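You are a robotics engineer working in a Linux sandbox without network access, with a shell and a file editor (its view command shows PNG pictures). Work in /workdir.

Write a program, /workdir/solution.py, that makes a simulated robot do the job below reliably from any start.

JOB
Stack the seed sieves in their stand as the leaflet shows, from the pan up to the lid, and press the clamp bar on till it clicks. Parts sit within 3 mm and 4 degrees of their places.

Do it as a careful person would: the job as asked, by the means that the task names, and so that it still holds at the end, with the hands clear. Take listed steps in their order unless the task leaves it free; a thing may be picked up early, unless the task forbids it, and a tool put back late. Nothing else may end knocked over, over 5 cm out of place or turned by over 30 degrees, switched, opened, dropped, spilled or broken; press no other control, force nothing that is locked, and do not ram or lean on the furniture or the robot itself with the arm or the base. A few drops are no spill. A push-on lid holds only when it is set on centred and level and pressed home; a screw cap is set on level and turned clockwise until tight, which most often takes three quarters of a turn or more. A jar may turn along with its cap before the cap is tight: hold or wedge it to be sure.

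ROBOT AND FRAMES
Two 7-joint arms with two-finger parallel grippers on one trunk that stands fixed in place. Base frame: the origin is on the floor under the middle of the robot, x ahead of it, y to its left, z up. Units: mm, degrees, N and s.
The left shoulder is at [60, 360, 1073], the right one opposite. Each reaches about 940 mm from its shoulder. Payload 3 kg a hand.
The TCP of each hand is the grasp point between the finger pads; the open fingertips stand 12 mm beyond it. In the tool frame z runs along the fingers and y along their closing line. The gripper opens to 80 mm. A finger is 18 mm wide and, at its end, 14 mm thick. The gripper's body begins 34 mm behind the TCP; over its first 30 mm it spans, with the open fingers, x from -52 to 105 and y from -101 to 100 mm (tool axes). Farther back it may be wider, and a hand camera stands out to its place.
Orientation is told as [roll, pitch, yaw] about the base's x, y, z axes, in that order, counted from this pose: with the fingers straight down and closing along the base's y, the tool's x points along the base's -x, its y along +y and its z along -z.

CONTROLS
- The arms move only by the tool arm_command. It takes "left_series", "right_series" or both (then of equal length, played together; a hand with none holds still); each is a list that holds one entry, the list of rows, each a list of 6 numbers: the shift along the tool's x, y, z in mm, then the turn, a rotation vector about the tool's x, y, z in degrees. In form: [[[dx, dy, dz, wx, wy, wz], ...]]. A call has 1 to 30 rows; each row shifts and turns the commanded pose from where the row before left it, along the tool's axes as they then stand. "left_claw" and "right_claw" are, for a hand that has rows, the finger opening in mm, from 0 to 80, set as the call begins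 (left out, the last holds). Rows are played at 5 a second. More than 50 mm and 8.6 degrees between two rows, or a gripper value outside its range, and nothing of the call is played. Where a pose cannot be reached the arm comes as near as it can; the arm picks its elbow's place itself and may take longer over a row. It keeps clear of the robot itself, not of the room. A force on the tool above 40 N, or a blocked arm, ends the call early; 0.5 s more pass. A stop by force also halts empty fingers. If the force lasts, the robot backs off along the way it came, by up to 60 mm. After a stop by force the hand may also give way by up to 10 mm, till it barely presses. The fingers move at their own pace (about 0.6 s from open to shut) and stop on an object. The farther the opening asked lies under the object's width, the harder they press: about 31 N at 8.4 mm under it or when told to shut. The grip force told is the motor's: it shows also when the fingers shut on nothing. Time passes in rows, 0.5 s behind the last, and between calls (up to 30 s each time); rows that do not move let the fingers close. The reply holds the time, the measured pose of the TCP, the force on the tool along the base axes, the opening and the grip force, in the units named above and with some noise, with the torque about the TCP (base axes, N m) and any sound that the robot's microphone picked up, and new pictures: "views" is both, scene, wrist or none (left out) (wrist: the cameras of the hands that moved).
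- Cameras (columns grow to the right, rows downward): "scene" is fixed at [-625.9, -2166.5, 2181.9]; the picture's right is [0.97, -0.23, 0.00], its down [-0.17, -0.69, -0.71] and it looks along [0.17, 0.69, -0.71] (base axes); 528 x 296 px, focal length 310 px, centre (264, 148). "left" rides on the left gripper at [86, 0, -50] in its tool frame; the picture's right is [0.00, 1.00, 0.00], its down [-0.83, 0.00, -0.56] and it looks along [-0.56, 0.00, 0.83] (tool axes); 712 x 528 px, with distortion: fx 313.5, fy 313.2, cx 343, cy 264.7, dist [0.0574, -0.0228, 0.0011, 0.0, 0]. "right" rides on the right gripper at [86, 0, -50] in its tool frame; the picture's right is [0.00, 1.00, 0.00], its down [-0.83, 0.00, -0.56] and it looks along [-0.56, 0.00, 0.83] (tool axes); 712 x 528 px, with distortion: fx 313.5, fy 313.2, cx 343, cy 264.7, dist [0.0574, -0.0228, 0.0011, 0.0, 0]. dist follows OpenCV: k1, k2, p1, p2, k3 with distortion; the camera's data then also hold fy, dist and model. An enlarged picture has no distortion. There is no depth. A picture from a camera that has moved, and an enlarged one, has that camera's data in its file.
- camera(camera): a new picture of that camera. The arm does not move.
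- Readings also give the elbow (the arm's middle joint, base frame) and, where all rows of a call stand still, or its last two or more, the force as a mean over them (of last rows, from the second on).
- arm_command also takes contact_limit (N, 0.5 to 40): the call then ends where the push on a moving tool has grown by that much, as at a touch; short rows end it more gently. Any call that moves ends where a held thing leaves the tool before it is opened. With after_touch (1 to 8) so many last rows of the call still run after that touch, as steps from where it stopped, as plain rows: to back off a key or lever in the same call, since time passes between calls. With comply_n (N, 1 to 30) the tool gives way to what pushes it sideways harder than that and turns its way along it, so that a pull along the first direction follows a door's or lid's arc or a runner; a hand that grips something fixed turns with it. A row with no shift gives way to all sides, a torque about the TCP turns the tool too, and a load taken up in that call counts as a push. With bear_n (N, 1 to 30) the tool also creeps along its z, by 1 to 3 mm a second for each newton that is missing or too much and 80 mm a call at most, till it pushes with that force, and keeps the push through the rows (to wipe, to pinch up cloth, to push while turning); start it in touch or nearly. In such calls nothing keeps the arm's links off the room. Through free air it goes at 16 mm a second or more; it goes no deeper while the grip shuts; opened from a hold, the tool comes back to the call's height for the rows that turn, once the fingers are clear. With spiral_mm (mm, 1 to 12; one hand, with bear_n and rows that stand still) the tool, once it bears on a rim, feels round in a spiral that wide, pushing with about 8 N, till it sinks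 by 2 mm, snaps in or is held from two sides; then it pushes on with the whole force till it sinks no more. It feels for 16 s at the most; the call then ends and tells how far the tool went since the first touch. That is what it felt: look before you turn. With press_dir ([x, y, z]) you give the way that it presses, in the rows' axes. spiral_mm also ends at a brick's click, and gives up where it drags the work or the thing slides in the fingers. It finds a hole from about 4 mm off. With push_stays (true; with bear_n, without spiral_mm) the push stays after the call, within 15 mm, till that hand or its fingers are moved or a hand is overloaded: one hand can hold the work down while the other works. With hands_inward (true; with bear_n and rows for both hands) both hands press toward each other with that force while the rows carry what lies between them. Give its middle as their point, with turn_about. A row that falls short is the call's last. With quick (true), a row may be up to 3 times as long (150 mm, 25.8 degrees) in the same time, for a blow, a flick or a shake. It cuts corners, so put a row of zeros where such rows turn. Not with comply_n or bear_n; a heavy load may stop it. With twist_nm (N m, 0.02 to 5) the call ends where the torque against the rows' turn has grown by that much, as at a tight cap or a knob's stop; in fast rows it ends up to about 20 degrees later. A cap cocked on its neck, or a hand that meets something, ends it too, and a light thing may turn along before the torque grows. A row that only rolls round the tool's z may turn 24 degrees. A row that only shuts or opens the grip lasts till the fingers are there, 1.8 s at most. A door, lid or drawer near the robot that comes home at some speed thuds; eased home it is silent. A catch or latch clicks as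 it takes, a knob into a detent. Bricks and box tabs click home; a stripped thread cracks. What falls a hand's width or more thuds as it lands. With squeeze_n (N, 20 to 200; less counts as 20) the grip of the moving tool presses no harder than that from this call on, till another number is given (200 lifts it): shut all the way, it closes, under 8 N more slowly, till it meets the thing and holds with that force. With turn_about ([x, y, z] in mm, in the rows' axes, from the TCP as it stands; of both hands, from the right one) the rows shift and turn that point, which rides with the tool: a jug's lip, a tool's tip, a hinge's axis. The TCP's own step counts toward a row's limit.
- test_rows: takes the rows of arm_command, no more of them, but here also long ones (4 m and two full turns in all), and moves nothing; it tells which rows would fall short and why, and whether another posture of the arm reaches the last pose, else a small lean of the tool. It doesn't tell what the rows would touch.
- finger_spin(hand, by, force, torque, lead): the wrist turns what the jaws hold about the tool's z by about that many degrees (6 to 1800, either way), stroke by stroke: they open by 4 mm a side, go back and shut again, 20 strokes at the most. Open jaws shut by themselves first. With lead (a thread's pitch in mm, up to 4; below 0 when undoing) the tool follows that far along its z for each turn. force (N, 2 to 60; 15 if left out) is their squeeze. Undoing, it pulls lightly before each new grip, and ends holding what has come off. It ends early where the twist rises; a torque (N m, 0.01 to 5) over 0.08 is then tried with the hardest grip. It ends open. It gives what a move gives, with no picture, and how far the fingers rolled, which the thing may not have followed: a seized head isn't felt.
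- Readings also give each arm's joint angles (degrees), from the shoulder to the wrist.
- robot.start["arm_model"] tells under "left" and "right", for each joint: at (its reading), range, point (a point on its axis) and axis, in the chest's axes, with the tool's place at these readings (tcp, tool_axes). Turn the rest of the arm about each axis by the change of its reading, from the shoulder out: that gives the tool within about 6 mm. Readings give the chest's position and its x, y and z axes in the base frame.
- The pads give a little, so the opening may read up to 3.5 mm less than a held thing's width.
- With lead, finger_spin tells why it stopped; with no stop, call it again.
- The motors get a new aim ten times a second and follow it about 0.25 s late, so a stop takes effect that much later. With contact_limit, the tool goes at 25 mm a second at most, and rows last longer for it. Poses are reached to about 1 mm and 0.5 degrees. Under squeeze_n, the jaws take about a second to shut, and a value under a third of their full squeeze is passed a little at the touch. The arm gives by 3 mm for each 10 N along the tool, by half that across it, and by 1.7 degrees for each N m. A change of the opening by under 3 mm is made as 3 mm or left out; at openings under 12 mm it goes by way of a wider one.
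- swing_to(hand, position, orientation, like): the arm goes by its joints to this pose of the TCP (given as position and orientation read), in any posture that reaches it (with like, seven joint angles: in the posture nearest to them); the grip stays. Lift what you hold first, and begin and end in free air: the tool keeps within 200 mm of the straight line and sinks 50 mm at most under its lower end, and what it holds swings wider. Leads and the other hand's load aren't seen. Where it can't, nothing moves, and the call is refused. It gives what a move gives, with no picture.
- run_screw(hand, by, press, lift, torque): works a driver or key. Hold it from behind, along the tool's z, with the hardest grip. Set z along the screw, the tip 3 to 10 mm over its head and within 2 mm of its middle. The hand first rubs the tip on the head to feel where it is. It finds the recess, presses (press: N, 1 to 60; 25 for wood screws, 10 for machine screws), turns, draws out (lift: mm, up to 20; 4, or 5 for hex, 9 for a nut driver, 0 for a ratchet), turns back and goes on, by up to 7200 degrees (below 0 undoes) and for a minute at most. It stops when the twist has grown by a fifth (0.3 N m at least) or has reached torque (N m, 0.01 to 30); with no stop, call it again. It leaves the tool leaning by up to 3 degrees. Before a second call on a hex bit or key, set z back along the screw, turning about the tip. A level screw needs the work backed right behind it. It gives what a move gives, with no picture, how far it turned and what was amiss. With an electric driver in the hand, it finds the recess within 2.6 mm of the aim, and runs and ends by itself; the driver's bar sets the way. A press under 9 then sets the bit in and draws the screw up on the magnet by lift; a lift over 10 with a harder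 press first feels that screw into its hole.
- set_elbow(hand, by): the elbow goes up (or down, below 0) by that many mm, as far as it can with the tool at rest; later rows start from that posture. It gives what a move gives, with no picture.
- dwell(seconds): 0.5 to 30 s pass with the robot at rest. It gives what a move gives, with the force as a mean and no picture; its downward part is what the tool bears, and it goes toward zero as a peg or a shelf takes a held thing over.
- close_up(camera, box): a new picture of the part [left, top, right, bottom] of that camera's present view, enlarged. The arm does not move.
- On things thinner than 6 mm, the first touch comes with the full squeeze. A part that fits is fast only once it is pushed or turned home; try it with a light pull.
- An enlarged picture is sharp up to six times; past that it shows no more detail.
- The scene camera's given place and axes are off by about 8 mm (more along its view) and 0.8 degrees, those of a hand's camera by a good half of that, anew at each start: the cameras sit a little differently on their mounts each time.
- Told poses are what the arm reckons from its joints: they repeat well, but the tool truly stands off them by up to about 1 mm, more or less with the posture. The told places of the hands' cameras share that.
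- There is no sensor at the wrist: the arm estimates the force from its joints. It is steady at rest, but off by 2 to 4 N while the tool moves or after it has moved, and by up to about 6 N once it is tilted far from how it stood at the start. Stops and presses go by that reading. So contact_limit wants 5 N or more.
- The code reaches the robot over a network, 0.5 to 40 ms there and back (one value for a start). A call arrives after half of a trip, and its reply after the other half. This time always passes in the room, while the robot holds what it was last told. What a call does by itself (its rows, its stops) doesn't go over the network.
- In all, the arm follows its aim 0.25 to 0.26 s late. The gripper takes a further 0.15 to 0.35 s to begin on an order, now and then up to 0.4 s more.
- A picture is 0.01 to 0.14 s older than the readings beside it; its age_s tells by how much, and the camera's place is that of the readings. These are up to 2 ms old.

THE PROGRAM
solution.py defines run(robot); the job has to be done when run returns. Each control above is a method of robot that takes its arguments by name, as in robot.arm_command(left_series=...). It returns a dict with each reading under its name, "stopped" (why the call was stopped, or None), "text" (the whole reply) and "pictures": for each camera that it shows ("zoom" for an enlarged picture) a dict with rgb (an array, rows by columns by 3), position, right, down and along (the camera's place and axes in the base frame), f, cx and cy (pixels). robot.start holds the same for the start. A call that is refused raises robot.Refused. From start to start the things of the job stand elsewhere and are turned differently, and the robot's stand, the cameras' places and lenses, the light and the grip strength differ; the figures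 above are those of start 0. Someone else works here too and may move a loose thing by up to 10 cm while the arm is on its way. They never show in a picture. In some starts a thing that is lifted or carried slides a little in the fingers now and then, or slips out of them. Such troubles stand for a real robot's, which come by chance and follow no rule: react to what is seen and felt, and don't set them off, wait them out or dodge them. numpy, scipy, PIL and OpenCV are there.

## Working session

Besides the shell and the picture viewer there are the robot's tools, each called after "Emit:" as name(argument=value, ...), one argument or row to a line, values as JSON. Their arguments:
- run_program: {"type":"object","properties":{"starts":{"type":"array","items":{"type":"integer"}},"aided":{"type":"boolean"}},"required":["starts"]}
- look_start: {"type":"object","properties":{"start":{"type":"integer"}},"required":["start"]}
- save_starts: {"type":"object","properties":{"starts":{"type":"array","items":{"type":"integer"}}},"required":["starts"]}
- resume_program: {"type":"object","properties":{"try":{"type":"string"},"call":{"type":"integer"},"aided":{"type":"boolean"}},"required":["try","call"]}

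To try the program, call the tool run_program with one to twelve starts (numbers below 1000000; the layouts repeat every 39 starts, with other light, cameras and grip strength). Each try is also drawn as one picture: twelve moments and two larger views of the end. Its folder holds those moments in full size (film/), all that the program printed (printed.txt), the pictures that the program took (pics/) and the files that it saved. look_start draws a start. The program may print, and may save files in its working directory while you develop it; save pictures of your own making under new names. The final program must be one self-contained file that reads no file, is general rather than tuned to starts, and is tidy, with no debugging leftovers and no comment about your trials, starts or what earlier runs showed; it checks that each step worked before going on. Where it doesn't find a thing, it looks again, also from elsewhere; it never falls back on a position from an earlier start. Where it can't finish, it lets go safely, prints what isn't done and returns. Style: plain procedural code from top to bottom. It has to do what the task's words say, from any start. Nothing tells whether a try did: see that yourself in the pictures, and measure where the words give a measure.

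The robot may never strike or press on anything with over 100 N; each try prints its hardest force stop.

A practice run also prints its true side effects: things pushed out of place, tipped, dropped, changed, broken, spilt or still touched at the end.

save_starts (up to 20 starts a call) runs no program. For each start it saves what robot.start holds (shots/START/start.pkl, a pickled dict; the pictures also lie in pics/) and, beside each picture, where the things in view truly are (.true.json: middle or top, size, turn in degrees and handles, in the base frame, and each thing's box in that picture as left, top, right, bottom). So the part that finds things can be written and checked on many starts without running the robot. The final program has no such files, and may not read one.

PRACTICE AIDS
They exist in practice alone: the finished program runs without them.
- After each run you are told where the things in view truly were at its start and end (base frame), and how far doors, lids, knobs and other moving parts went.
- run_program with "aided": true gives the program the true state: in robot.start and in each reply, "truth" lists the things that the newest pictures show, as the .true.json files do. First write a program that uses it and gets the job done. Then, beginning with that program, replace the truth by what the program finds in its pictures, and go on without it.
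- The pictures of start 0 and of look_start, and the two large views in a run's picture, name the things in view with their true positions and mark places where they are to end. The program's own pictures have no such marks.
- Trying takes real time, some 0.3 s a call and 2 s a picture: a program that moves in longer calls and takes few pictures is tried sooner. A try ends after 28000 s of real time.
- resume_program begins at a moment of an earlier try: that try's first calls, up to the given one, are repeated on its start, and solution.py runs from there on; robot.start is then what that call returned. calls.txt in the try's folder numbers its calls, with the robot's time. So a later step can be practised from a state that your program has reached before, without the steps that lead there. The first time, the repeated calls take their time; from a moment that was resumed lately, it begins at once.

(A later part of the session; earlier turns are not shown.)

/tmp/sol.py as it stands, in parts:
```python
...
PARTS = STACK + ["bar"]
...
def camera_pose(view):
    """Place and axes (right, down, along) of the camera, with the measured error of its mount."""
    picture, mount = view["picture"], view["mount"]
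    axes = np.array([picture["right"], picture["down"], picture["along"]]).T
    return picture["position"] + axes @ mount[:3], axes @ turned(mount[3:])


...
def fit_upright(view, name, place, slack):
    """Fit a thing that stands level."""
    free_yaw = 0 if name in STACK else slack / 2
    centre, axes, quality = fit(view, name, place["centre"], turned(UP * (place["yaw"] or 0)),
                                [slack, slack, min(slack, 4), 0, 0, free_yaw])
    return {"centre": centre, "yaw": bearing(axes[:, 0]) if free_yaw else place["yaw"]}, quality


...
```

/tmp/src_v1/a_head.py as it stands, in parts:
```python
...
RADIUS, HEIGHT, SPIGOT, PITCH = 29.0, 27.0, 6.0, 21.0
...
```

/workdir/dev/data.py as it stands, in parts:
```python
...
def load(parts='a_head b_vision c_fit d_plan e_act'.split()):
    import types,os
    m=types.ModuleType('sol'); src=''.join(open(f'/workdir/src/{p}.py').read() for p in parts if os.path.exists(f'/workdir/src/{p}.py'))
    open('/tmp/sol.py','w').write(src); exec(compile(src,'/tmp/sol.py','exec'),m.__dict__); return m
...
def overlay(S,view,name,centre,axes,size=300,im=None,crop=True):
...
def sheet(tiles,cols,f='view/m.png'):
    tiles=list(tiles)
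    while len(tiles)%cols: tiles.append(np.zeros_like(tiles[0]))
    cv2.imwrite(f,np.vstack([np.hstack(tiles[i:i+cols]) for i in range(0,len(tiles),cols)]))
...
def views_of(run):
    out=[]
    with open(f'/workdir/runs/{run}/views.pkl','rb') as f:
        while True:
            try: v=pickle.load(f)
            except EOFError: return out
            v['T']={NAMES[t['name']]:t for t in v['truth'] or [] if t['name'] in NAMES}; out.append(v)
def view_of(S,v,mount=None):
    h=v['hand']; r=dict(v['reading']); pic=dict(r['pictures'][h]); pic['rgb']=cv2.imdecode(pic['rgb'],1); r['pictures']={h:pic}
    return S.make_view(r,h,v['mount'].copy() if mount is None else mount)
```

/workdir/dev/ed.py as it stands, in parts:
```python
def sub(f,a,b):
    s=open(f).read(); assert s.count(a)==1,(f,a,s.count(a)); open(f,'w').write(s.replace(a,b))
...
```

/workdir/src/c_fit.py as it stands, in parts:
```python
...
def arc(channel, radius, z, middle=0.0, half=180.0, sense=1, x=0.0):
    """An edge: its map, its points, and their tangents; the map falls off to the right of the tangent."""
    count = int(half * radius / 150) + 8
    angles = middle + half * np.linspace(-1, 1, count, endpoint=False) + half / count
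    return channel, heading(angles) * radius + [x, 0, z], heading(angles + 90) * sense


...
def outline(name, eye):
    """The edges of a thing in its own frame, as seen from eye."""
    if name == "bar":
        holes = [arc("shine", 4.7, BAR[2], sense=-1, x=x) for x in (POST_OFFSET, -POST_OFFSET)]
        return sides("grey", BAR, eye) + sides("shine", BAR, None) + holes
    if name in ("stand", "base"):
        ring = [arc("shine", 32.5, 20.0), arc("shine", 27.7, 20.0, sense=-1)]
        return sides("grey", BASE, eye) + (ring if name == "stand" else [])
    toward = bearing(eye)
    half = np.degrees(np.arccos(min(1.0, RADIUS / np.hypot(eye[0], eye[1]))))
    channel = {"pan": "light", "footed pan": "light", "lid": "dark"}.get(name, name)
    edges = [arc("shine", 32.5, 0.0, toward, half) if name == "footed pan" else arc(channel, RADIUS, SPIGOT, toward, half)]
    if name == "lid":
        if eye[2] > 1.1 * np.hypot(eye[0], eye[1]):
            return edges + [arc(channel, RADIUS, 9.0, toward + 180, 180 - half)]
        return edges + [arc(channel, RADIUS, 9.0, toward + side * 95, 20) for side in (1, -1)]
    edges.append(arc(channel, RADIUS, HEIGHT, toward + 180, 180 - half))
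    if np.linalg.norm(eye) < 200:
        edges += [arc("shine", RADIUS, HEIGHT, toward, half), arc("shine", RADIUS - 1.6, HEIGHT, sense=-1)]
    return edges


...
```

```bash
cd /workdir && cat src/e_act.py
```

```text
# ---------------------------------------------------------------- moving

def stance(job, hand):
    """Position, yaw and pitch of a hand."""
    position, axes = tool_pose(job["now"], hand)
    yaw = bearing(axes[:, 1]) - 90
    return position, yaw, np.degrees(np.arcsin(-axes[:, 2] @ heading(yaw)))


def rows_to(job, hand, goal, step):
    """Rows along a straight line to a stance; the wrist turns the way round that its range allows."""
    first, last = [np.array([*position, wrist_turn(hand, position, yaw), pitch])
                   for position, yaw, pitch in (stance(job, hand), goal)]
    for count in range(int(np.linalg.norm((last - first)[:3]) / step) + 1, 1000):
        poses = [tool_pose(job["now"], hand)]
        poses += [(at[:3], tool_axes(at[3] - wrist_turn(hand, at[:3], 0.0), at[4]))
                  for at in np.linspace(first, last, count + 1)[1:]]
        rows = np.array([[*(end - start) @ axes, *Rotation.from_matrix(axes.T @ after).as_rotvec(degrees=True)]
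                         for (start, axes), (end, after) in zip(poses, poses[1:])])
        if np.linalg.norm(rows[:, 3:], axis=1).max() < 8.3:
            return rows.tolist()


def heed(job, reply):
    """Keep a reply, and tell whether the move was stopped. Raises RuntimeError if the held part is gone."""
    job["now"] = reply
    if job["held"] and reply[job["hand"] + "_gripper_width"] < GRIPS[job["held"]["name"]][1] - 8:
        job["held"] = None
        raise RuntimeError("it slipped out of the fingers")
    return bool(reply["stopped"])


def move(job, hand, position, yaw, pitch, step=25.0, **options):
    """Go along a straight line to a stance, and tell whether the move was stopped."""
    rows = rows_to(job, hand, (position, yaw, pitch), step)
    return any(heed(job, job["robot"].arm_command(**{hand + "_series": [rows[first:first + 30]]}, **options))
               for first in range(0, len(rows), 30))


def set_jaws(job, hand, opening):
    if abs(job["now"][hand + "_gripper_width"] - opening) > 2:
        heed(job, job["robot"].arm_command(**{hand + "_series": [[[0.0] * 6]], hand + "_claw": opening}))
    return job["now"][hand + "_gripper_width"]


def settle(job, hand, position, yaw, pitch, within=0.7, **options):
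    """Go to a stance that is close by, and make up for what the arm falls short."""
    for _ in range(4):
        at, now_yaw, now_pitch = stance(job, hand)
        if max(np.linalg.norm(at - position), abs(wrap(now_yaw - yaw)), abs(now_pitch - pitch)) < within:
            return
        move(job, hand, position, yaw, pitch, step=15.0, **options)
    if np.linalg.norm(stance(job, hand)[0] - position) > within + 3:
        raise RuntimeError("the hand did not get there")


def feel_to(job, hand, position, yaw, pitch):
    """Go among the things on the table, slowly, so that an unexpected touch stops the hand."""
    for limit in (9.0, 12.0):
        if not move(job, hand, position, yaw, pitch, step=45.0, contact_limit=limit):
            return
    raise RuntimeError("something is in the hand's way")


def rise(job, hand, height):
    position, yaw, pitch = stance(job, hand)
    if position[2] < height - 10:
        move(job, hand, np.append(position[:2], height), yaw, pitch)


def swing(job, hand, position, yaw, pitch):
    """Go high over the table to a stance, or as far out towards it as is easy, ending with the elbow up."""
    rise(job, hand, CRUISE)
    out = (position - WRIST_BACK * tool_axes(yaw, pitch)[:, 2] - shoulder(hand)) * [1, 1, 0]
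    reach = min(np.linalg.norm(out), 740.0)
    position, lean = position - out + unit(out) * reach, (reach - 550) / 5
    posture = [-SIDE[hand] * bearing(out), lean, 0, 118 - 1.3 * lean, 0, 60, SIDE[hand] * wrist_turn(hand, position, yaw) - 45]
    try:
        stopped = heed(job, job["robot"].swing_to(hand=hand, position=position.tolist(), like=np.array(posture).tolist(),
                                                  orientation=[0.0, float(pitch), float(wrap(yaw))]))
    except job["robot"].Refused:
        stopped = move(job, hand, position, yaw, pitch)
    if stopped:
        raise RuntimeError("something is in the arm's way")


def park(job, hand):
    spot = PARK * [1, SIDE[hand], 1]
    if np.linalg.norm(stance(job, hand)[0] - spot) > 20:
        swing(job, hand, spot, -90.0 * SIDE[hand], 0.0)


def change_to(job, hand):
    """Work with one hand, and keep the other out of its way."""
    park(job, "right" if hand == "left" else "left")
    job["hand"] = hand


def travel(job, hand, position, yaw, pitch):
    """Go over everything on the table to a stance above a position."""
    change_to(job, hand)
    at, now_yaw, now_pitch = stance(job, hand)
    if max(np.linalg.norm((at - position)[:2]), abs(wrap(now_yaw - yaw)), abs(now_pitch - pitch)) > 4:
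        swing(job, hand, np.append(position[:2], CRUISE), yaw, pitch)
        settle(job, hand, np.append(position[:2], TRANSIT), yaw, pitch, within=2.0)


# ---------------------------------------------------------------- looking

def look(job, hand):
    return make_view({**job["now"], **job["robot"].camera(camera=hand)}, hand, job["mounts"][hand])


def note_label(place, marks):
    place["marks"] = place.get("marks", 0) + marks
    place["label"], place["sharpness"] = label_of(place["marks"])


def survey(job):
    """Find the stand, the leaflet and the parts that are still to be stacked; look from more places if one is missing."""
    loose = [name for name in PARTS if name not in job["seated"]]
    views = []
    for outlooks in (OUTLOOKS, MORE_OUTLOOKS):
        for hand in sorted(SIDE, key=lambda hand: hand != job["hand"]):
            change_to(job, hand)
            for (x, y, z), yaw, pitch in outlooks:
                swing(job, hand, np.array([x, y * SIDE[hand], z], float), yaw * SIDE[hand], pitch)
                set_jaws(job, hand, 80.0)
                views.append(look(job, hand))
        if not job["sights"]:
            locate(views, job["mounts"], [], STACK, 12)
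        places, sights = locate(views, job["mounts"], job["sights"], loose + ["stand"], 5)
        if len(places) > len(loose):
            break
    job["sights"] += sights
    if "stand" not in places:
        raise RuntimeError("the stand is not to be seen")
    for name in set(SIEVES) & set(places):
        note_label(places[name], sum(wall_marks(view, name, places[name]["centre"], np.eye(3)) for view in views))
    places["leaflet"] = find_leaflet(views)
    job.update(places=places, bare=bare_table(views))


def inspect(job, hand, name, slack):
    """Look closely at a part that stands on the table, and correct its place and the camera's mount."""
    view, place = look(job, hand), job["places"][name]
    fitted, quality = fit_upright(view, name, place, slack)
    if quality < 0.55:
        raise RuntimeError("it is not where it was")
    if np.linalg.norm((fitted["centre"] - place["centre"])[:2]) > 5:
        place = {"centre": np.append(fitted["centre"][:2], TABLE), "yaw": fitted["yaw"]}
    job["sights"].append(sight_of(view, place, fitted))
    adjust(job["mounts"], job["sights"])
    fitted = fit_upright(view, name, fitted, 3)[0]
    job["places"][name] = place = dict(place, centre=np.append(fitted["centre"][:2], TABLE), yaw=fitted["yaw"])
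    if name in SIEVES:
        note_label(place, wall_marks(view, name, fitted["centre"], np.eye(3)))


def look_at_held(job, hand):
    """Measure how the part sits in the fingers, where it may have slid. Gives the view, with that part blanked out."""
    view, held = look(job, hand), job["held"]
    name, (position, tool) = held["name"], tool_pose(job["now"], hand)
    slack = [1.5, 1.5, 2, 0, 2 if name in SIEVES else 0.5, 0]
    fits = [fit(view, name, position + tool @ (held["centre"] + UP * slide), tool @ held["axes"], slack) for slide in (0, 4, 8, 12, -4)]
    centre, axes, quality = fits[np.argmax([found[2] - 0.02 * k for k, found in enumerate(fits)])]
    if quality < 0.3:
        raise RuntimeError("it has shifted in the fingers")
    held.update(centre=(centre - position) @ tool, axes=tool.T @ axes)
    if name in SIEVES:
        note_label(held, wall_marks(view, name, centre, axes))
    blank_out(view, name, centre, axes)
    return view


def check_stand(job, view):
    """Make sure that the stand is where it was, and let the view add to what is known of it."""
    stand = job["places"]["stand"]
    fitted, quality = fit_upright(view, "base" if job["seated"] else "stand", stand, 6)
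    if quality < 0.4 or np.linalg.norm((fitted["centre"] - stand["centre"])[:2]) > 7:
        raise RuntimeError("the stand is not where it was")
    job["sights"].append(sight_of(view, stand, fitted))
    adjust(job["mounts"], job["sights"])


def seat_seen(job, view, name):
    """Where to seat a part: in the one below, and as near to the stand's axis as the play between them allows."""
    seat = seat_of(job, name)
    fitted, quality = fit_upright(view, "base" if job["seated"] else "stand", job["places"]["stand"], 3)
    if quality > 0.5:
        seat[:2] = fitted["centre"][:2]
    if name in SIEVES[1:] + ["lid"]:
        fitted, quality = fit_upright(view, job["seated"][-1], {"centre": seat - UP * PITCH, "yaw": None}, 3)
        off = (fitted["centre"] - seat) * [1, 1, 0]
        if quality > 0.55:
            seat += off * ramp(1.0 / np.linalg.norm(off), 1.0, 0.0)
    return seat


def look_at_stack(job, hand, name):
    """Find a part that lies on the stack. Gives its place, and whether that is right."""
    view, seat, stand = look(job, hand), seat_of(job, name), job["places"]["stand"]
    level = turned(UP * stand["yaw"])
    centre, axes, quality = fit(view, "footed pan" if name == "pan" else name, seat, level, [3, 3, 3, 3, 3, 0])
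    if quality < 0.7:
        centre, axes, quality = max([(centre, axes, quality + 0.1)] + [
            fit(view, name, seat + UP * 4, turned(8 * heading(way)) @ level, [4, 4, 4, 8, 8, 0]) for way in np.arange(0.0, 360.0, 60.0)
        ], key=lambda found: found[2])
    if quality < 0.5:
        raise RuntimeError("it is not to be seen")
    place = {"centre": centre, "yaw": stand["yaw"] if name == "bar" else None}
    right = np.linalg.norm((centre - seat)[:2]) < 4 and centre[2] - seat[2] < 3 and axes[2, 2] > np.cos(np.radians(4))
    if name in SIEVES:
        note_label(place, np.roll(wall_marks(view, name, centre, axes), round(stand["yaw"])))
        right &= abs(wrap(place["label"] - stand["yaw"] - job["front"])) < 3.5
    return place, right


# ---------------------------------------------------------------- handling

def hover(job, hand, point, yaw, pitch, opening):
    """Bring the open hand to where it looks down on a point."""
    travel(job, hand, point, yaw, pitch)
    set_jaws(job, hand, opening)
    feel_to(job, hand, point + UP * LOOK_HEIGHT, yaw, pitch)


def approach(job, name):
    """Bring a hand over a part, planning anew until a close look bears the plan out."""
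    plan = None
    for _ in range(5):
        last, plan = plan, plan_for(job, name)
        if plan is None:
            raise RuntimeError("no hand can get at it")
        if last and last["hand"] == plan["hand"] and abs(wrap(last["yaw"] - plan["yaw"])) + abs(last["pitch"] - plan["pitch"]) < 20:
            break
        hover(job, plan["hand"], plan["point"], plan["yaw"], plan["pitch"], 0.0 if "end" in plan else GRIPS[name][2])
        inspect(job, plan["hand"], name, 8)
    return plan


def reach_down(job, hand, point, yaw, pitch, opening):
    travel(job, hand, point, yaw, pitch)
    set_jaws(job, hand, opening)
    feel_to(job, hand, point + UP * 25, yaw, pitch)
    settle(job, hand, point + UP * 25, yaw, pitch, within=1.2)
    feel_to(job, hand, point, yaw, pitch)


def shove(job, plan):
    """Slide a part over the table with the shut fingertips."""
    hand, yaw, pitch = plan["hand"], plan["yaw"], plan["pitch"]
    reach_down(job, hand, plan["point"], yaw, pitch, 0.0)
    job["places"] = None
    move(job, hand, plan["end"], yaw, pitch, contact_limit=14.0)
    move(job, hand, stance(job, hand)[0] - 4 * unit(plan["end"] - plan["point"]), yaw, pitch)


def grip(job, hand, name, place):
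    """Close the fingers on a part that lies between them."""
    _, width, opening = GRIPS[name]
    if abs(set_jaws(job, hand, 0.0) - width) > 4:
        set_jaws(job, hand, opening)
        raise RuntimeError("the fingers did not close on it")
    (position, tool), yaw = tool_pose(job["now"], hand), stance(job, hand)[1]
    job["held"] = {"name": name, "centre": (place["centre"] - position) @ tool * [1, 0, 1],
                   "axes": tool.T @ turned(UP * yaw), "from": stance(job, hand)}
    if name in SIEVES:
        note_label(job["held"], np.roll(place["marks"], -round(yaw)) / 4)


def level_stance(held, centre, yaw):
    """The stance in which the held part is level, with its underside at centre."""
    up = held["axes"][:, 2]
    pitch = np.degrees(np.arctan2(up[0], -up[2]))
    return centre - tool_axes(yaw, pitch) @ held["centre"], yaw, pitch


def touch_down(job, hand, centre, yaw):
    """Lower the held part till it rests. Gives how far above centre it did."""
    position, yaw, pitch = level_stance(job["held"], centre, yaw)
    for _ in range(2):
        move(job, hand, position - UP * 4, yaw, pitch, step=1.5, contact_limit=6.0)
        left = stance(job, hand)[0][2] - position[2]
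        if left < 2 or job["now"][hand + "_ft_force"][2] > 4:
            break
    return left


def let_go(job, hand):
    name, job["held"] = job["held"]["name"], None
    set_jaws(job, hand, GRIPS[name][2])
    rise(job, hand, stance(job, hand)[0][2] + LOOK_HEIGHT)


def set_down(job, hand, spot, yaw):
    """Stand the held part on the table."""
    held = job["held"]
    travel(job, hand, *level_stance(held, spot, yaw))
    feel_to(job, hand, *level_stance(held, spot + UP * 18, yaw))
    touch_down(job, hand, spot, yaw)
    job["places"][held["name"]] = place = {"centre": spot.copy(), "yaw": yaw if held["name"] == "bar" else None}
    if "marks" in held:
        note_label(place, np.roll(held["marks"], round(yaw)) / 4)
    let_go(job, hand)


def put_back(job):
    """Return the held part to where it was taken from."""
    hand, (position, yaw, pitch) = job["hand"], job["held"]["from"]
    travel(job, hand, position, yaw, pitch)
    move(job, hand, position + UP * 15, yaw, pitch, contact_limit=9.0)
    move(job, hand, position - UP * 3, yaw, pitch, step=2.0, contact_limit=6.0)
    let_go(job, hand)


def line_up(job, hand, name, gap):
    """Hold the part level at a gap over its seat, going by views that show both. Gives the seat and the yaw."""
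    held, stand = job["held"], job["places"]["stand"]
    seat, yaw = seat_of(job, name), stance(job, hand)[1]
    feel_to(job, hand, *level_stance(held, seat + UP * (gap + 8), yaw))
    for _ in range(3):
        seat = seat_seen(job, look_at_held(job, hand), name)
        if name in SIEVES:
            yaw = stand["yaw"] + job["front"] - held["label"]
        elif name == "bar":
            yaw += wrap(2 * (stand["yaw"] - yaw)) / 2
        if room(hand, *level_stance(held, seat, yaw), GRIPS[name][2], obstacles(job, but=name)) < 0:
            raise RuntimeError("the hand has no room to seat it")
        goal, (position, now_yaw, now_pitch) = level_stance(held, seat + UP * gap, yaw), stance(job, hand)
        settle(job, hand, *goal, contact_limit=9.0)
        if max(np.linalg.norm((goal[0] - position)[:2]), abs(wrap(now_yaw - yaw)) / 2, abs(now_pitch - goal[2]) / 2) < 2.5:
            break
    return seat, yaw


def nest(job, hand, name):
    """Lower the held part into the one below; if it will not go in, that one is to be looked at again."""
    for shift in (0.0, 2.0, -2.0):
        seat, yaw = line_up(job, hand, name, SPIGOT + 4)
        if touch_down(job, hand, seat + heading(yaw) * shift, yaw) < SPIGOT / 2:
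            return
    del job["seated"][-1:]
    raise RuntimeError("it does not go in")


def clamp(job, hand):
    """Lower the bar on to the pins and press it until it clicks."""
    for shift in (0.0, 1.0, -1.0):
        seat, yaw = line_up(job, hand, "bar", 21)
        if touch_down(job, hand, seat + heading(yaw) * shift + UP * 4, yaw) < 8:
            position, yaw, pitch = stance(job, hand)
            move(job, hand, position - UP * 22, yaw, pitch, step=0.8, contact_limit=32.0)
            if "snap" in str(job["now"].get("heard")):
                return
    raise RuntimeError("it does not click")


def fetch(job, name):
    """Bring a part from the table over the stand, or else to where that can be done."""
    plan = approach(job, name)
    if "end" in plan:
        shove(job, plan)
        return
    hand = plan["hand"]
    reach_down(job, hand, plan["point"], plan["yaw"], plan["pitch"], GRIPS[name][2])
    inspect(job, hand, name, 4)
    grip(job, hand, name, job["places"].pop(name))
    if "spot" in plan:
        set_down(job, hand, plan["spot"], plan["put"])
        return
    travel(job, hand, *level_stance(job["held"], seat_of(job, name), plan["put"]))
    check_stand(job, look_at_held(job, hand))


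def review(job, name):
    """Look at the part on top of the stack: count it as seated, or take it up again."""
    hand = job["hand"]
    position, yaw, pitch = stance(job, hand)
    if np.linalg.norm((position - seat_of(job, name))[:2]) > 20:
        ways = ways_in(job, name)
        if not ways:
            raise RuntimeError("no hand can get at its seat")
        _, hand, yaw, pitch = max(ways)
        hover(job, hand, grip_point(name, seat_of(job, name), yaw, pitch), yaw, pitch, GRIPS[name][2])
    place, right = look_at_stack(job, hand, name)
    if right:
        job["seated"].append(name)
        return
    reach_down(job, hand, grip_point(name, place["centre"], yaw, pitch), yaw, pitch, GRIPS[name][2])
    grip(job, hand, name, place)


def choose_front(job):
    """The long side of the stand to which most labels can be turned in one go."""
    def merit(front):
        trial = dict(job, front=front)
        ways = {name: ways_in(trial, name) for name in SIEVES if name in job["places"]}
        return sum(5 * bool(own) + bool(direct_plan(trial, name, job["places"][name], own, obstacles(job, but=name), 2 * LEAST_ROOM))
                   for name, own in ways.items())

    return max((90.0, -90.0), key=merit)


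def next_move(job, name):
    """Do the next thing that a part needs. One that is not on the table is looked for on the stack."""
    if job["places"] is None:
        survey(job)
    job["front"] = job["front"] or choose_front(job)
    if name in job["places"]:
        fetch(job, name)
    else:
        review(job, name)
    if job["held"] and name == "bar":
        clamp(job, job["hand"])
        job["seated"].append(name)
    elif job["held"]:
        nest(job, job["hand"], name)
    if job["held"]:
        let_go(job, job["hand"])


def run(robot):
    job = {"robot": robot, "now": robot.start, "hand": "left", "held": None, "seated": [], "front": None,
           "places": None, "mounts": {hand: np.zeros(6) for hand in SIDE}, "sights": []}
    for hand in SIDE:
        rise(job, hand, CRUISE + 60)
    moves = []
    while len(job["seated"]) < len(PARTS) and moves.count(PARTS[len(job["seated"])]) < 14:
        moves.append(PARTS[len(job["seated"])])
        try:
            if job["held"]:
                put_back(job)
            next_move(job, moves[-1])
        except (RuntimeError, robot.Refused) as trouble:
            print(f"{moves[-1]}: {trouble}")
            job["places"] = None
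    if job["held"]:
        put_back(job)
    for hand in SIDE:
        park(job, hand)
    left = PARTS[len(job["seated"]):]
    print("Not in place: " + ", ".join(left) if left else "The sieves are stacked and the bar has clicked home.")
```

```bash
cd /workdir && cat dev/t_replay.py dev/ed.py dev/t_plan.py dev/data.py; nproc; ls; ls tries 2>/dev/null | tail -30
```

```text
import sys,os,collections; sys.path.insert(0,'/workdir/dev')
from data import *
S=load(); np.set_printoptions(precision=1,suppress=True,linewidth=220)
for k in 'swing set_jaws change_to'.split(): setattr(S,k,lambda *a,**k:None)
S.find_leaflet=lambda views:dict(centre=np.zeros(3),yaw=0.)
under=lambda t:np.array(t['centre'][:2]+[t['centre'][2]-t['size'][2]/2 if t['name']!='sieve stand' else 740])
tunder=lambda t:np.array(t['centre'][:2]+[t['foot_top_z'][0]],float)
def replay(run,R):
    V=views_of(run); it=iter(V); cur={}
    job=dict(hand='left',held=None,seated=[],front=90,places=None,mounts={h:np.zeros(6) for h in S.SIDE},sights=[])
    def look(job,hand):
        v=cur['q'].pop(0) if cur['q'] else None
        if v is None: raise StopIteration
        job['now']=v['reading']; cur['view']=view_of(S,v,job['mounts'][v['hand']]); return cur['view']
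    S.look=look; i=0; fits=[]
    inner=S.fit
    def fit(view,name,c,a,slack): r=inner(view,name,c,a,slack); fits.append((name,r)); return r
    S.fit=fit
    true_m=np.load(f'runs/{run}/mounts.npy').reshape(2,6) if os.path.exists(f'runs/{run}/mounts.npy') else np.zeros((2,6))
    while i<len(V):
        v=V[i]; h=v['hand']; by=v['by']; job['seated']=list(v['seated']); n=S.PARTS[min(7,len(v['seated']))]; T=v['T']; cur['q']=[v]; i+=1; fits.clear(); tag=(run[4:],v['n'],n); job['hand']=h
        kind='pan' if n=='pan' else 'sieve' if n in S.SIEVES else n
        try:
            if 'survey' in by:
                while i<len(V) and 'survey' in V[i]['by']: cur['q'].append(V[i]); i+=1
                if job['places'] is None:
                    S.survey(job); R['survey mount'].append((tag,np.concatenate([job['mounts'][k][:3]-true_m[j][:3] for j,k in enumerate(S.SIDE)]),1))
                    for k,p in job['places'].items():
                        if k in T and k!='leaflet': R['survey'].append((tag+(k,),(p['centre']-tunder(T[k]))[:2],1))
            elif n not in T: continue
            elif 'inspect' in by or 'take' in by:
                p=v['places'][n]; t=T[n]
                if np.linalg.norm(p['centre']-tunder(t))>6: continue
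                if n not in job['places'] or np.linalg.norm(job['places'][n]['centre']-p['centre'])>6: job['places'][n]=dict(p)
                at='take' in by or by[-2]=='fetch'
                job['now']=v['reading']; S.inspect(job,h,n,4 if at else 8); A=S.turned(S.UP*S.stance(job,h)[1])
                R[('take ' if at else 'inspect ')+kind].append((tag,(fits[-1][1][0]-tunder(t))@A,fits[0][1][2]))
                if at:
                    S.set_jaws=lambda *a:S.GRIPS[n][1]; S.grip(job,h,n,job['places'][n]); R['mount'].append((tag,job['mounts'][h][:3]-true_m[list(S.SIDE).index(h)][:3],1))
            elif 'look_at_held' in by and job['held'] and job['held']['name']==n:
                view=S.look_at_held(job,h); p,tool=S.tool_pose(job['now'],h); A=S.turned(S.UP*S.stance(job,h)[1]); hc=p+tool@job['held']['centre']; up=tool@job['held']['axes'][:,2]
                if T[n]['tilt']<3: R['held '+kind].append((tag,np.append((hc-tunder(T[n]))@A,np.degrees(up@A[:,0])),max(f[1][2] for f in fits)))
                fits.clear()
                if 'line_up' in by and 'stand' in T and T[n]['tilt']<3:
                    aim=S.seat_seen(job,view,n); ref=tunder(T['stand']); R['aim '+kind].append((tag,((aim-ref-hc+tunder(T[n]))@A)[:2],fits[0][1][2]))
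                    R['base'].append((tag,(fits[0][1][0]-ref)@A,fits[0][1][2]))
                    if len(fits)>1 and fits[1][0] in T: R['below'].append((tag,(fits[1][1][0]-tunder(T[fits[1][0]]))@A,fits[1][1][2]))
                elif 'set_down' not in by and 'line_up' not in by: S.check_stand(job,view); R['stand'].append((tag,(job['places']['stand']['centre']-tunder(T['stand']))[:2],fits[0][1][2]))
            elif ('check_seated' in by or 'look_at_stack' in by) and n!='bar':
                job['front']=90 if n not in S.SIEVES or abs(S.wrap(T[n]['yaw']-90-job['places']['stand']['yaw']-90))<90 else -90
                place,right=S.look_at_stack(job,h,n); A=S.turned(S.UP*S.stance(job,h)[1]); c,a,q=next(f[1] for f in fits if f[1][0] is place['centre'])
                good=T[n]['tilt']<3 and T[n]['foot_top_z'][0]<S.seat_of(job,n)[2]+2
                if good: R['seated '+kind].append((tag,np.concatenate([(c-tunder(T[n]))@A,np.degrees(a[:,2]@A)[:2]]),q))
                if n in S.SIEVES: R['label'].append((tag,np.array([S.wrap(place['label']-T[n]['yaw']+90),S.wrap(2*(T[n]['yaw']-T['stand']['yaw']))/2]),1))
                if right!=good or not good: print('  seated?',tag,right,'true tilt',T[n]['tilt'],'est',np.degrees(np.arccos(a[2,2])).round(1),'dz',(c-S.seat_of(job,n)),'err',c-tunder(T[n]),'q',round(q,2))
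        except (RuntimeError,StopIteration) as e: print('  !!',tag,by[-2:],e,[(f[0],round(f[1][2],2)) for f in fits[:6]])
    S.fit=inner
def report(R):
    for k,L in sorted(R.items()):
        E=np.array([l[1] for l in L]); Q=np.array([l[2] for l in L]); w=np.argsort(-np.abs(E).max(1))[:2]
        print(f'{k:14s} n={len(L):3d} mean',E.mean(0),'sd',E.std(0),'q %.2f/%.2f'%(np.median(Q),Q.min()),'worst',*[f'{L[j][0][0][5:]}#{L[j][0][1]}{L[j][1]}' for j in w])
if __name__=='__main__':
    from multiprocessing import Pool
    def one(run):
        R=collections.defaultdict(list); replay(run,R); return dict(R)
    runs=[r for r in sorted(os.listdir('runs')) if r.startswith(tuple(sys.argv[1:])) and os.path.exists(f'runs/{r}/views.pkl')]
    R=collections.defaultdict(list)
    with Pool(2) as p:
        for r in p.map(one,runs,1):
            for k,L in r.items(): R[k]+=L
    report(R); pickle.dump(dict(R),open('/tmp/R.pkl','wb'))
def sub(f,a,b):
    s=open(f).read(); assert s.count(a)==1,(f,a,s.count(a)); open(f,'w').write(s.replace(a,b))
def between(f,a,b,new):
    s=open(f).read(); i=s.index(a); j=s.index(b,i) if b else len(s); open(f,'w').write(s[:i]+new+s[j:])
A,B,C,D,E=['/workdir/src/'+x+'.py' for x in 'a_head b_vision c_fit d_plan e_act'.split()]
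import sys,time; sys.path.insert(0,'/workdir/dev')
from data import *
S=load(); np.set_printoptions(precision=0,suppress=True,linewidth=200)
def mkjob(s,jitter=None):
    T=layout(s)
    P={k:dict(centre=np.array(t['centre'][:2]+[740.]),yaw=t['yaw'] if k in('bar','stand','leaflet') else None) for k,t in T.items()}
    for k in S.SIEVES:
        if k in P: P[k].update(label=T[k]['yaw']-90,marks=np.zeros(360))
    xy=np.array([p['centre'][:2] for k,p in P.items() if k!='leaflet']); lo,hi=xy.min(0)-[45,150],xy.max(0)+[200,45]
    job=dict(places=P,front=90,seated=[],hand='right',bare=((S.GRID>lo)&(S.GRID<hi)).all(-1)*1.)
    if 'leaflet' in P:
        d=(S.GRID-P['leaflet']['centre'][:2])@S.turned(S.UP*P['leaflet']['yaw'])[:2,:2]; job['bare'][(abs(d)<[210,97]).all(-1)]=0
    return job
def simulate(job,only=None):
    P=job['places']; o=[]
    for n in S.PARTS:
        if n not in P: o.append(n+'?'); continue
        r=n[:3]
        for k in range(6 if not only or n in only else 0):
            p=S.plan_for(job,n)
            if p is None: r+=' NONE'; break
            job['hand']=p['hand']
            if 'end' in p:
                d=p['end']-p['point']; L=np.linalg.norm(d)-8; fr=min(S.room(p['hand'],p['point']+d*t,p['yaw'],p['pitch'],0,S.obstacles(job,n)) for t in np.linspace(0,1,12))
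                r+=f" shove({p['hand'][0]}{fr:.0f} p{p['pitch']:.0f} y{S.wrap(p['yaw']-S.bearing(d)):.0f} to{S.bearing(d):.0f} d{L:.0f})"; P[n]=S.moved_place(P[n],P[n]['centre']+S.unit(d)*L,0); continue
            fr=min(14,S.room(p['hand'],p['point'],p['yaw'],p['pitch'],S.GRIPS[n][2],S.obstacles(job,n))); off=np.hypot(*(p['point']-P[n]['centre'])[:2])
            r+=f" {p['hand'][0]}{fr:.0f}"+(f"p{p['pitch']:.0f}" if p['pitch'] else '')+(f'o{off:.0f}' if off>15 else '')
            if 'spot' not in p: r+=f"/{S.grip_room(n,p['hand'],S.seat_of(job,n),p['put'],p['pitch'],S.obstacles(job,n)):.0f}"; break
            P[n]=S.moved_place(P[n],p['spot'],p['put']-p['yaw'])
        P[n]=dict(centre=S.seat_of(job,n),yaw=P['stand']['yaw'] if n=='bar' else None)
        if not only or n in only: o.append(r)
    return '|'.join(o)
if __name__=='__main__':
    only=[a for a in sys.argv[1:] if not a.isdigit()]
    for s in [int(a) for a in sys.argv[1:] if a.isdigit()] or range(39):
        t0=time.time(); print(s,simulate(mkjob(s),only),round(time.time()-t0),flush=True)
import pickle,glob,sys,numpy as np,cv2,importlib.util
from scipy.spatial.transform import Rotation as Rot
NAMES={'seed pan':'pan','sieve lid':'lid','clamp bar':'bar','sieve stand':'stand','leaflet':'leaflet',**{c+' sieve':c for c in 'blue green yellow orange red'.split()}}
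def load(parts='a_head b_vision c_fit d_plan e_act'.split()):
    import types,os
    m=types.ModuleType('sol'); src=''.join(open(f'/workdir/src/{p}.py').read() for p in parts if os.path.exists(f'/workdir/src/{p}.py'))
    open('/tmp/sol.py','w').write(src); exec(compile(src,'/tmp/sol.py','exec'),m.__dict__); return m
def reading(l,w=80):
    h=l['hand']; p,R=l['pose']
    return {'pictures':{h:l['pic']},h+'_position':p,h+'_orientation':Rot.from_matrix(R@np.diag([-1.,1,-1])).as_euler('xyz',degrees=True),h+'_gripper_width':w}
def truth(L):
    T={}
    for l in L:
        for t in l['truth'] or []:
            if t['name'] in NAMES: T.setdefault(NAMES[t['name']],t)
    return T
SURVEYS=sorted(glob.glob('/workdir/runs/009_start*/log.pkl'))
def overlay(S,view,name,centre,axes,size=300,im=None,crop=True):
    eye=(S.camera_pose(view)[0]-centre)@axes; E=S.outline(name,eye)
    px,n,off,st,seen=S.find_edges(view,E,centre,axes,3)
    c=(px.min(0)+px.max(0))/2; r=(px.max(0)-px.min(0)).max()*.62+4; s=size/2/r
    rgb=view['picture']['rgb'][...,::-1].astype('f'); 
    M=np.array([[s,0,size/2-s*c[0]],[0,s,size/2-s*c[1]]]); im=cv2.warpAffine(rgb,M,(size,size),flags=cv2.INTER_CUBIC)
    im=(255*np.clip(im/max(np.percentile(im,97),1),0,1)**.7).astype('u1')
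    for p,o,t,f in zip(px,off,st,seen):
        q=(p-c)*s+size/2
        if np.abs(q).max()<1e4: cv2.circle(im,(int(q[0]*16),int(q[1]*16)),16,(128,128,128) if not f else (0,255,0) if t>.5 and abs(o)<1.5 else (0,0,255),-1,cv2.LINE_AA,4)
    return im
def sheet(tiles,cols,f='view/m.png'):
    tiles=list(tiles)
    while len(tiles)%cols: tiles.append(np.zeros_like(tiles[0]))
    cv2.imwrite(f,np.vstack([np.hstack(tiles[i:i+cols]) for i in range(0,len(tiles),cols)]))
from layouts import things
def layout(s):
    T={NAMES[k]:t for k,t in things(s).items() if k in NAMES}
    for f in glob.glob('runs/00[789]_start*/log.pkl'):
        if int(f.split('start')[1].split('/')[0])%39==s:
            for k,t in truth(pickle.load(open(f,'rb'))).items(): T.setdefault(k,t)
    return T
def views_of(run):
    out=[]
    with open(f'/workdir/runs/{run}/views.pkl','rb') as f:
        while True:
            try: v=pickle.load(f)
            except EOFError: return out
            v['T']={NAMES[t['name']]:t for t in v['truth'] or [] if t['name'] in NAMES}; out.append(v)
def view_of(S,v,mount=None):
    h=v['hand']; r=dict(v['reading']); pic=dict(r['pictures'][h]); pic['rgb']=cv2.imdecode(pic['rgb'],1); r['pictures']={h:pic}
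    return S.make_view(r,h,v['mount'].copy() if mount is None else mount)
2
dev
pics
runs
shots
solution.py
src
start0
view
```

```bash
cd /workdir && cat > dev/t_lid.py <<'EOF'
import sys,os; sys.path.insert(0,'/workdir/dev')
from data import *
S=load(); np.set_printoptions(precision=1,suppress=True,linewidth=220)
tiles=[]
tunder=lambda t:np.array(t['centre'][:2]+[t['foot_top_z'][0]],float)
for run in [r for r in sorted(os.listdir('runs')) if r.startswith(tuple(sys.argv[1:])) and os.path.exists(f'runs/{r}/views.pkl')]:
    for v in views_of(run):
        if len(v['seated'])==6 and ('take' in v['by'] or (v['by'][-2:]==['fetch','inspect'])) and 'lid' in v['T']:
            m=np.load(f'runs/{run}/mounts.npy').reshape(2,6)[list(S.SIDE).index(v['hand'])] if os.path.exists(f'runs/{run}/mounts.npy') else None
            view=view_of(S,v,m); t=tunder(v['T']['lid'])
            f,q=S.fit_upright(view,'lid',dict(centre=t,yaw=None),4)
            print(run,v['n'],f['centre']-t,round(q,2),S.camera_pose(view)[0]-t)
            if len(tiles)<8: tiles.append(overlay(S,view,'lid',t,np.eye(3),400))
sheet(tiles,4)
EOF
OMP_NUM_THREADS=1 python3 dev/t_lid.py 010 011
```

```text
011_start78 248 [0.8 0.2 3. ] 0.49 [-86.3  -1.5  74. ]
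011_start78 288 [0.6 0.1 3.4] 0.52 [-75.  -45.9  73.7]
011_start79 224 [ 0.3 -0.7  2.8] 0.53 [77.9 45.3 77.1]
011_start80 194 [-1.  -0.8  1.9] 0.62 [40.6 75.3 78.9]
011_start81 173 [-0.8 -1.2  3.1] 0.49 [72.1 41.2 83.2]
011_start82 187 [ 0.3 -0.5  2. ] 0.52 [-29.5  86.2  82.3]
011_start83 205 [-0.6 -0.1  3. ] 0.63 [75.7 11.3 73.7]
011_start85 246 [-2.6  0.8  1.7] 0.48 [ 69.4 -57.5  79.1]
011_start86 196 [-0.8  0.1  3.1] 0.6 [87.6  0.7 78.9]
011_start87 181 [0.8 0.1 4.1] 0.46 [85.2 13.6 73.3]
011_start88 238 [-0.2  0.2  2.8] 0.6 [-80.4 -26.8  75.4]
011_start89 189 [-0.6  0.2  4.1] 0.63 [ 69.1 -54.6  85.8]
011_start89 220 [ 0.7 -2.8  2.4] 0.51 [-2.1 84.5 70.7]
```

View /workdir/view/m.png

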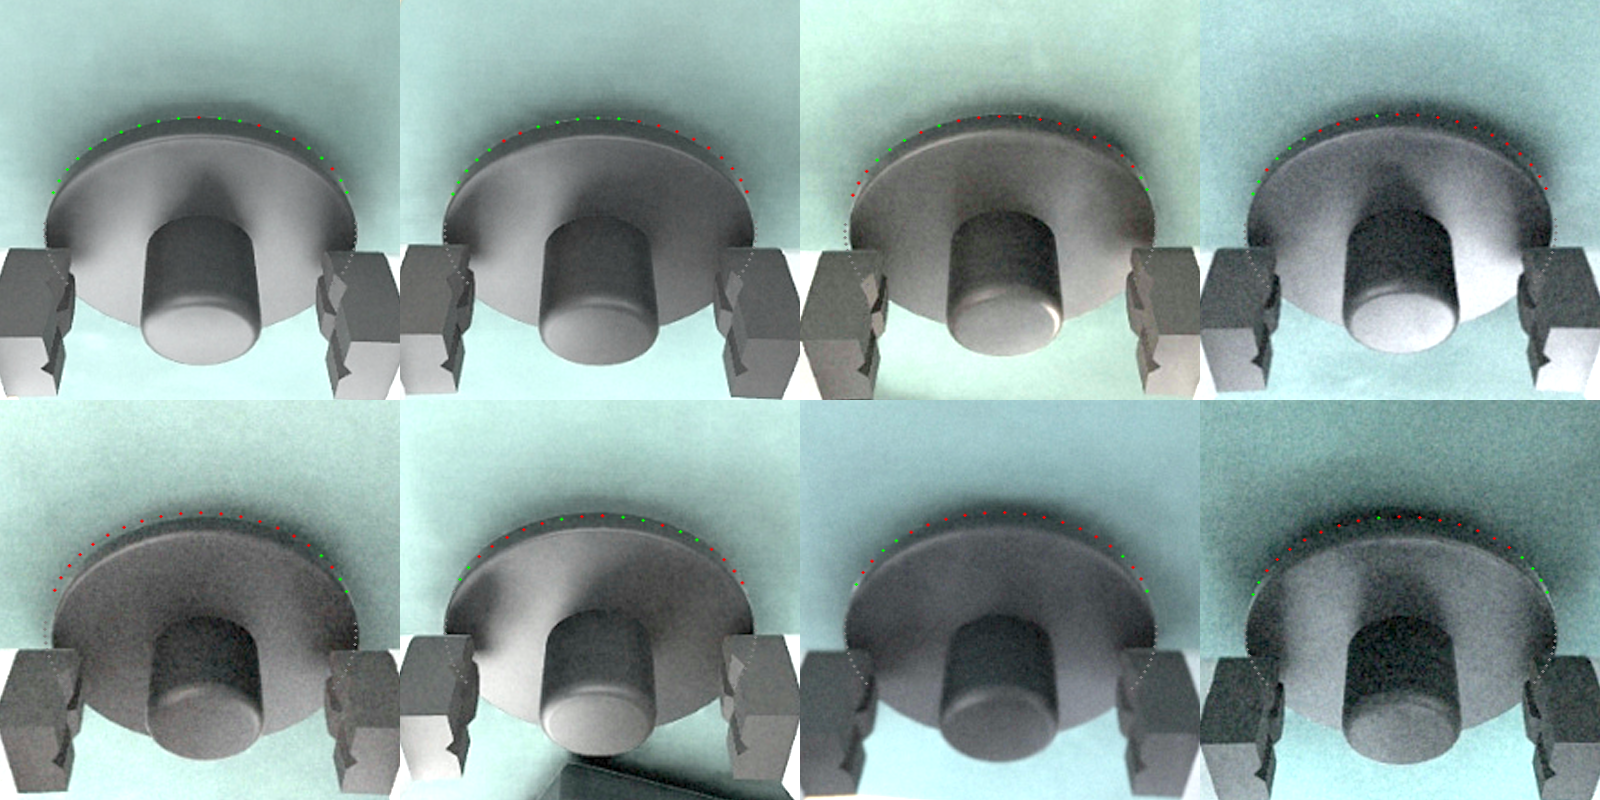

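```bash
cd /workdir && PYTHONPATH=dev python3 - <<'EOF'
from ed import *
sub(C,'''        return edges + [arc(channel, RADIUS, 9.0, toward + side * 95, 20) for side in (1, -1)]
''','''        rim = arc("shine", RADIUS - 0.3, 8.7, toward, half - 20)
        return edges + [rim] + [arc(channel, RADIUS, 9.0, toward + side * 110, 35) for side in (1, -1)]
''')
EOF
OMP_NUM_THREADS=1 python3 dev/t_lid.py 010 011; sed -i 's/print(\x27  seated?\x27\(.*\))$/print(\x27  seated?\x27\1,flush=True)/' dev/t_replay.py; sed -i "s/for f in fits\[:6\]\])/for f in fits[:6]],flush=True)/" dev/t_replay.py; OMP_NUM_THREADS=1 python3 dev/t_replay.py 010 011
```

```text
011_start78 248 [ 0.5 -0.   0.4] 0.78 [-86.3  -1.5  74. ]
011_start78 288 [ 0.5 -0.1  0.6] 0.81 [-75.  -45.9  73.7]
011_start79 224 [-1.1 -0.9 -1.3] 0.77 [77.9 45.3 77.1]
011_start80 194 [-1.3 -1.4 -1.8] 0.64 [40.6 75.3 78.9]
011_start81 173 [-1.2 -1.6 -0.5] 0.84 [72.1 41.2 83.2]
011_start82 187 [ 0.5 -1.5 -2. ] 0.72 [-29.5  86.2  82.3]
011_start83 205 [-0.6 -0.   0.1] 0.71 [75.7 11.3 73.7]
011_start85 246 [-0.8  0.1  0.8] 0.69 [ 69.4 -57.5  79.1]
011_start86 196 [-1.6  0.  -1. ] 0.63 [87.6  0.7 78.9]
011_start87 181 [-0.8  0.1 -0.5] 0.79 [85.2 13.6 73.3]
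011_start88 238 [ 0.5  0.3 -0.8] 0.77 [-80.4 -26.8  75.4]
011_start89 189 [-1.4  0.5  0.4] 0.72 [ 69.1 -54.6  85.8]
011_start89 220 [ 0.2 -1.9  1.5] 0.41 [-2.1 84.5 70.7]
  seated? ('start80', 213, 'lid') True true tilt 19 est 2.9 dz [ 2.3 -0.  -1.3] err [-0.8 -3.2  7.7] q 0.63
  seated? ('start84', 63, 'blue') False true tilt 11 est 10.7 dz [ 4.1 -2.   1.1] err [ 2.4 -1.4  4.1] q 0.79
  !! ('start85', 28, 'pan') ['outer', 'look_at_held'] it has shifted in the fingers [('pan', np.float64(0.26)), ('pan', np.float64(0.26)), ('pan', np.float64(0.08)), ('pan', np.float64(0.13)), ('pan', np.float64(0.03))]
  seated? ('start89', 233, 'lid') False true tilt 15 est 10.1 dz [0.6 4.3 2.1] err [-0.5  1.3 10.1] q 0.77
aim bar        n= 15 mean [0.3 0.2] sd [1.  0.8] q 0.77/0.57 worst 87#255[-1.8  0.9] 80#357[1.8 0.7]
aim lid        n=  9 mean [0.2 0.2] sd [0.9 1.1] q 0.67/0.53 worst 78#259[0.5 1.7] 78#255[0.8 1.7]
aim pan        n= 14 mean [ 0.1 -0.1] sd [0.4 0.5] q 0.77/0.69 worst 83#31[ 0.9 -0.1] 88#30[ 0.5 -0.9]
aim sieve      n= 70 mean [ 0.9 -0.1] sd [0.7 0.8] q 0.84/0.63 worst 80#179[ 2.5 -0.6] 84#301[2.4 1. ]
base           n=108 mean [ 0.4 -0.1 -1.6] sd [0.8 0.6 0.9] q 0.82/0.53 worst 78#294[ 0.7  0.  -3.2] 81#136[-0.6 -0.1 -3.1]
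below          n= 65 mean [-0.1 -0.1 -0.1] sd [1.  0.9 1.4] q 0.74/0.30 worst 84#342[-2.8  1.7  3.7] 84#383[-2.1 -1.   3.6]
held bar       n= 26 mean [-0.2 -0.   0.4 -0. ] sd [0.7 0.6 0.5 0.3] q 0.68/0.50 worst 80#357[-1.  -0.4  2.1  0.7] 86#257[ 0.1 -1.5  0.6  0.2]
held lid       n= 21 mean [ 0.4 -0.3  0.6  0.3] sd [0.9 0.9 0.9 0.7] q 0.82/0.66 worst 89#226[ 3.1  1.1 -0.8  0.2] 83#211[-0.6  0.2  2.5  2.3]
held pan       n= 26 mean [ 0.2  0.1  0.6 -0. ] sd [1.  1.  0.5 0.4] q 0.79/0.49 worst 85#60[2.2 1.6 1.  0.7] 86#27[-1.  -2.  -0.2 -0.1]
held sieve     n=152 mean [-0.2 -0.1  0.5 -0.4] sd [0.8 0.9 0.7 0.7] q 0.87/0.73 worst 84#213[ 0.1 -2.9  0.5  0.1] 84#381[ 0.5 -2.8  0.3 -0.9]
inspect bar    n= 24 mean [-0.3  0.1  0. ] sd [0.7 0.8 0.3] q 0.90/0.78 worst 80#288[-0.5  2.  -0.5] 79#246[-1.8  0.2  0.1]
inspect lid    n= 15 mean [ 1.7 -0.1 -0.9] sd [1.2 0.8 0.9] q 0.95/0.85 worst 89#186[ 3.4  1.  -1.4] 86#193[ 3.2 -0.2 -2. ]
inspect pan    n= 17 mean [ 1.1  0.1 -1. ] sd [1.1 0.8 0.6] q 0.99/0.94 worst 85#52[3.8 0.6 0. ] 82#20[ 0.6  0.1 -2. ]
inspect sieve  n=124 mean [ 0.4  0.2 -0.8] sd [0.6 0.8 0.3] q 0.91/0.71 worst 87#64[ 2.3 -0.  -1. ] 81#41[ 1.2  1.3 -2.1]
label          n= 61 mean [-0.2  0.1] sd [1.4 1.4] q 1.00/1.00 worst 78#170[ 2. -3.] 85#106[ 2. -3.]
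mount          n=123 mean [-0.1 -0.1 -0.5] sd [0.7 0.7 1. ] q 1.00/1.00 worst 85#55[1.1 3.  1.3] 80#91[ 0.7 -2.6 -2.5]
seated lid     n= 10 mean [ 0.1 -0.1 -0.2 -0.2  0.1] sd [0.6 0.7 0.5 0.4 0.3] q 0.94/0.64 worst 78#299[ 0.  -1.7  0.6 -0.2 -0.2] 82#199[-1.2  0.1  0.4  0.3 -0.3]
seated pan     n= 13 mean [ 1.2  0.  -1.5 -0.3  0. ] sd [0.9 1.  0.5 0.4 0.2] q 0.78/0.77 worst 85#67[ 3.2  1.5 -1.4  0.1  0.2] 83#36[ 0.8 -0.6 -2.6 -0.9 -0.1]
seated sieve   n= 60 mean [ 0.3 -0.1 -1.1  0.3  0. ] sd [0.7 0.7 0.5 0.4 0.3] q 0.90/0.76 worst 78#217[ 0.5 -1.2 -2.2  0.3 -0.6] 15#90[ 2.1  0.9 -0.9  0.5  0.3]
stand          n= 99 mean [ 0.1 -0.3] sd [0.6 0.6] q 0.83/0.60 worst 84#30[1.6 1.3] 81#116[-0.3 -1.4]
survey         n=117 mean [ 0.4 -0.1] sd [1.1 1. ] q 1.00/1.00 worst 84#5[1.1 3.6] 84#5[2.9 1.5]
survey mount   n= 13 mean [-0.1 -0.4  0.2 -0.3 -0.4  1. ] sd [1.1 1.9 1.8 1.4 1.  1.9] q 1.00/1.00 worst 84#5[-0.7 -3.2  0.7 -0.  -0.6  3.8] 85#5[ 1.1  3.8  1.7 -0.   0.6  3.7]
take bar       n= 11 mean [-0.   0.1  0.1] sd [0.5 0.7 0.4] q 0.88/0.64 worst 80#291[-0.6  1.7 -0.5] 86#251[-0.9 -0.7  0.4]
take lid       n= 13 mean [ 1.1 -0.1 -0.3] sd [1.1 0.8 0.9] q 0.72/0.61 worst 89#220[ 4.5  0.4 -1.8] 82#187[ 1.8  0.1 -2.2]
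take pan       n= 13 mean [ 0.4 -0.   0. ] sd [1.3 1.  0.3] q 0.92/0.79 worst 85#55[3.7 1.7 0.2] 78#23[ 0.1 -1.7  0.1]
take sieve     n= 86 mean [-0.4  0.1  0.2] sd [0.9 0.8 0.4] q 0.84/0.70 worst 80#91[-3.3  1.5  0.5] 84#420[-2.2  0.1  0.8]
```

```bash
cd /workdir && cat > dev/t_pick.py <<'EOF'
import sys,os; sys.path.insert(0,'/workdir/dev')
from data import *
S=load(); np.set_printoptions(precision=1,suppress=True,linewidth=220)
tiles=[]
for a in sys.argv[1:]:
    run,n=a.split('#'); run=[r for r in os.listdir('runs') if r.endswith(run) and os.path.exists(f'runs/{r}/views.pkl')]; run=sorted(run)[-1]
    v=[v for v in views_of(run) if v['n']==int(n)][0]
    im=view_of(S,v)['picture']['rgb'][...,::-1].astype('f'); im=(255*np.clip(im/np.percentile(im,98),0,1)**.8).astype('u1')
    tiles.append(im); nm=S.PARTS[min(7,len(v['seated']))]; print(run,n,v['by'],nm,{k:v['T'].get(nm,{}).get(k) for k in('centre','tilt','yaw')},v['reading'][v['hand']+'_position'],v['reading'][v['hand']+'_orientation'],v['reading'][v['hand']+'_gripper_width'])
sheet(tiles,min(len(tiles),2))
EOF
python3 dev/t_pick.py start80#213 start85#28 start89#233 start82#199
```

```text
011_start80 213 ['fit_part', 'outer', 'check_seated'] lid {'centre': [584.0, -46.0, 896.0], 'tilt': 19, 'yaw': -40.0} [591.6, -32.8, 984.4] [0.2, -16.0, -120.0] 45.2
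011_start85 28 ['fit_part', 'outer', 'look_at_held'] pan {'centre': [442.0, 76.0, 974.0], 'tilt': 0, 'yaw': 30.0} [442.6, 78.0, 984.4] [0.1, 0.1, 69.2] 57.6
011_start89 233 ['fit_part', 'outer', 'check_seated'] lid {'centre': [489.0, -89.0, 895.0], 'tilt': 15, 'yaw': 43.0} [490.1, -83.9, 980.7] [-0.1, -12.3, -105.3] 44.7
011_start82 199 ['fit_part', 'outer', 'check_seated'] lid {'centre': [610.0, -66.0, 893.0], 'tilt': 0, 'yaw': -178.0} [609.5, -65.9, 971.0] [0.0, 2.8, -70.2] 44.5
```

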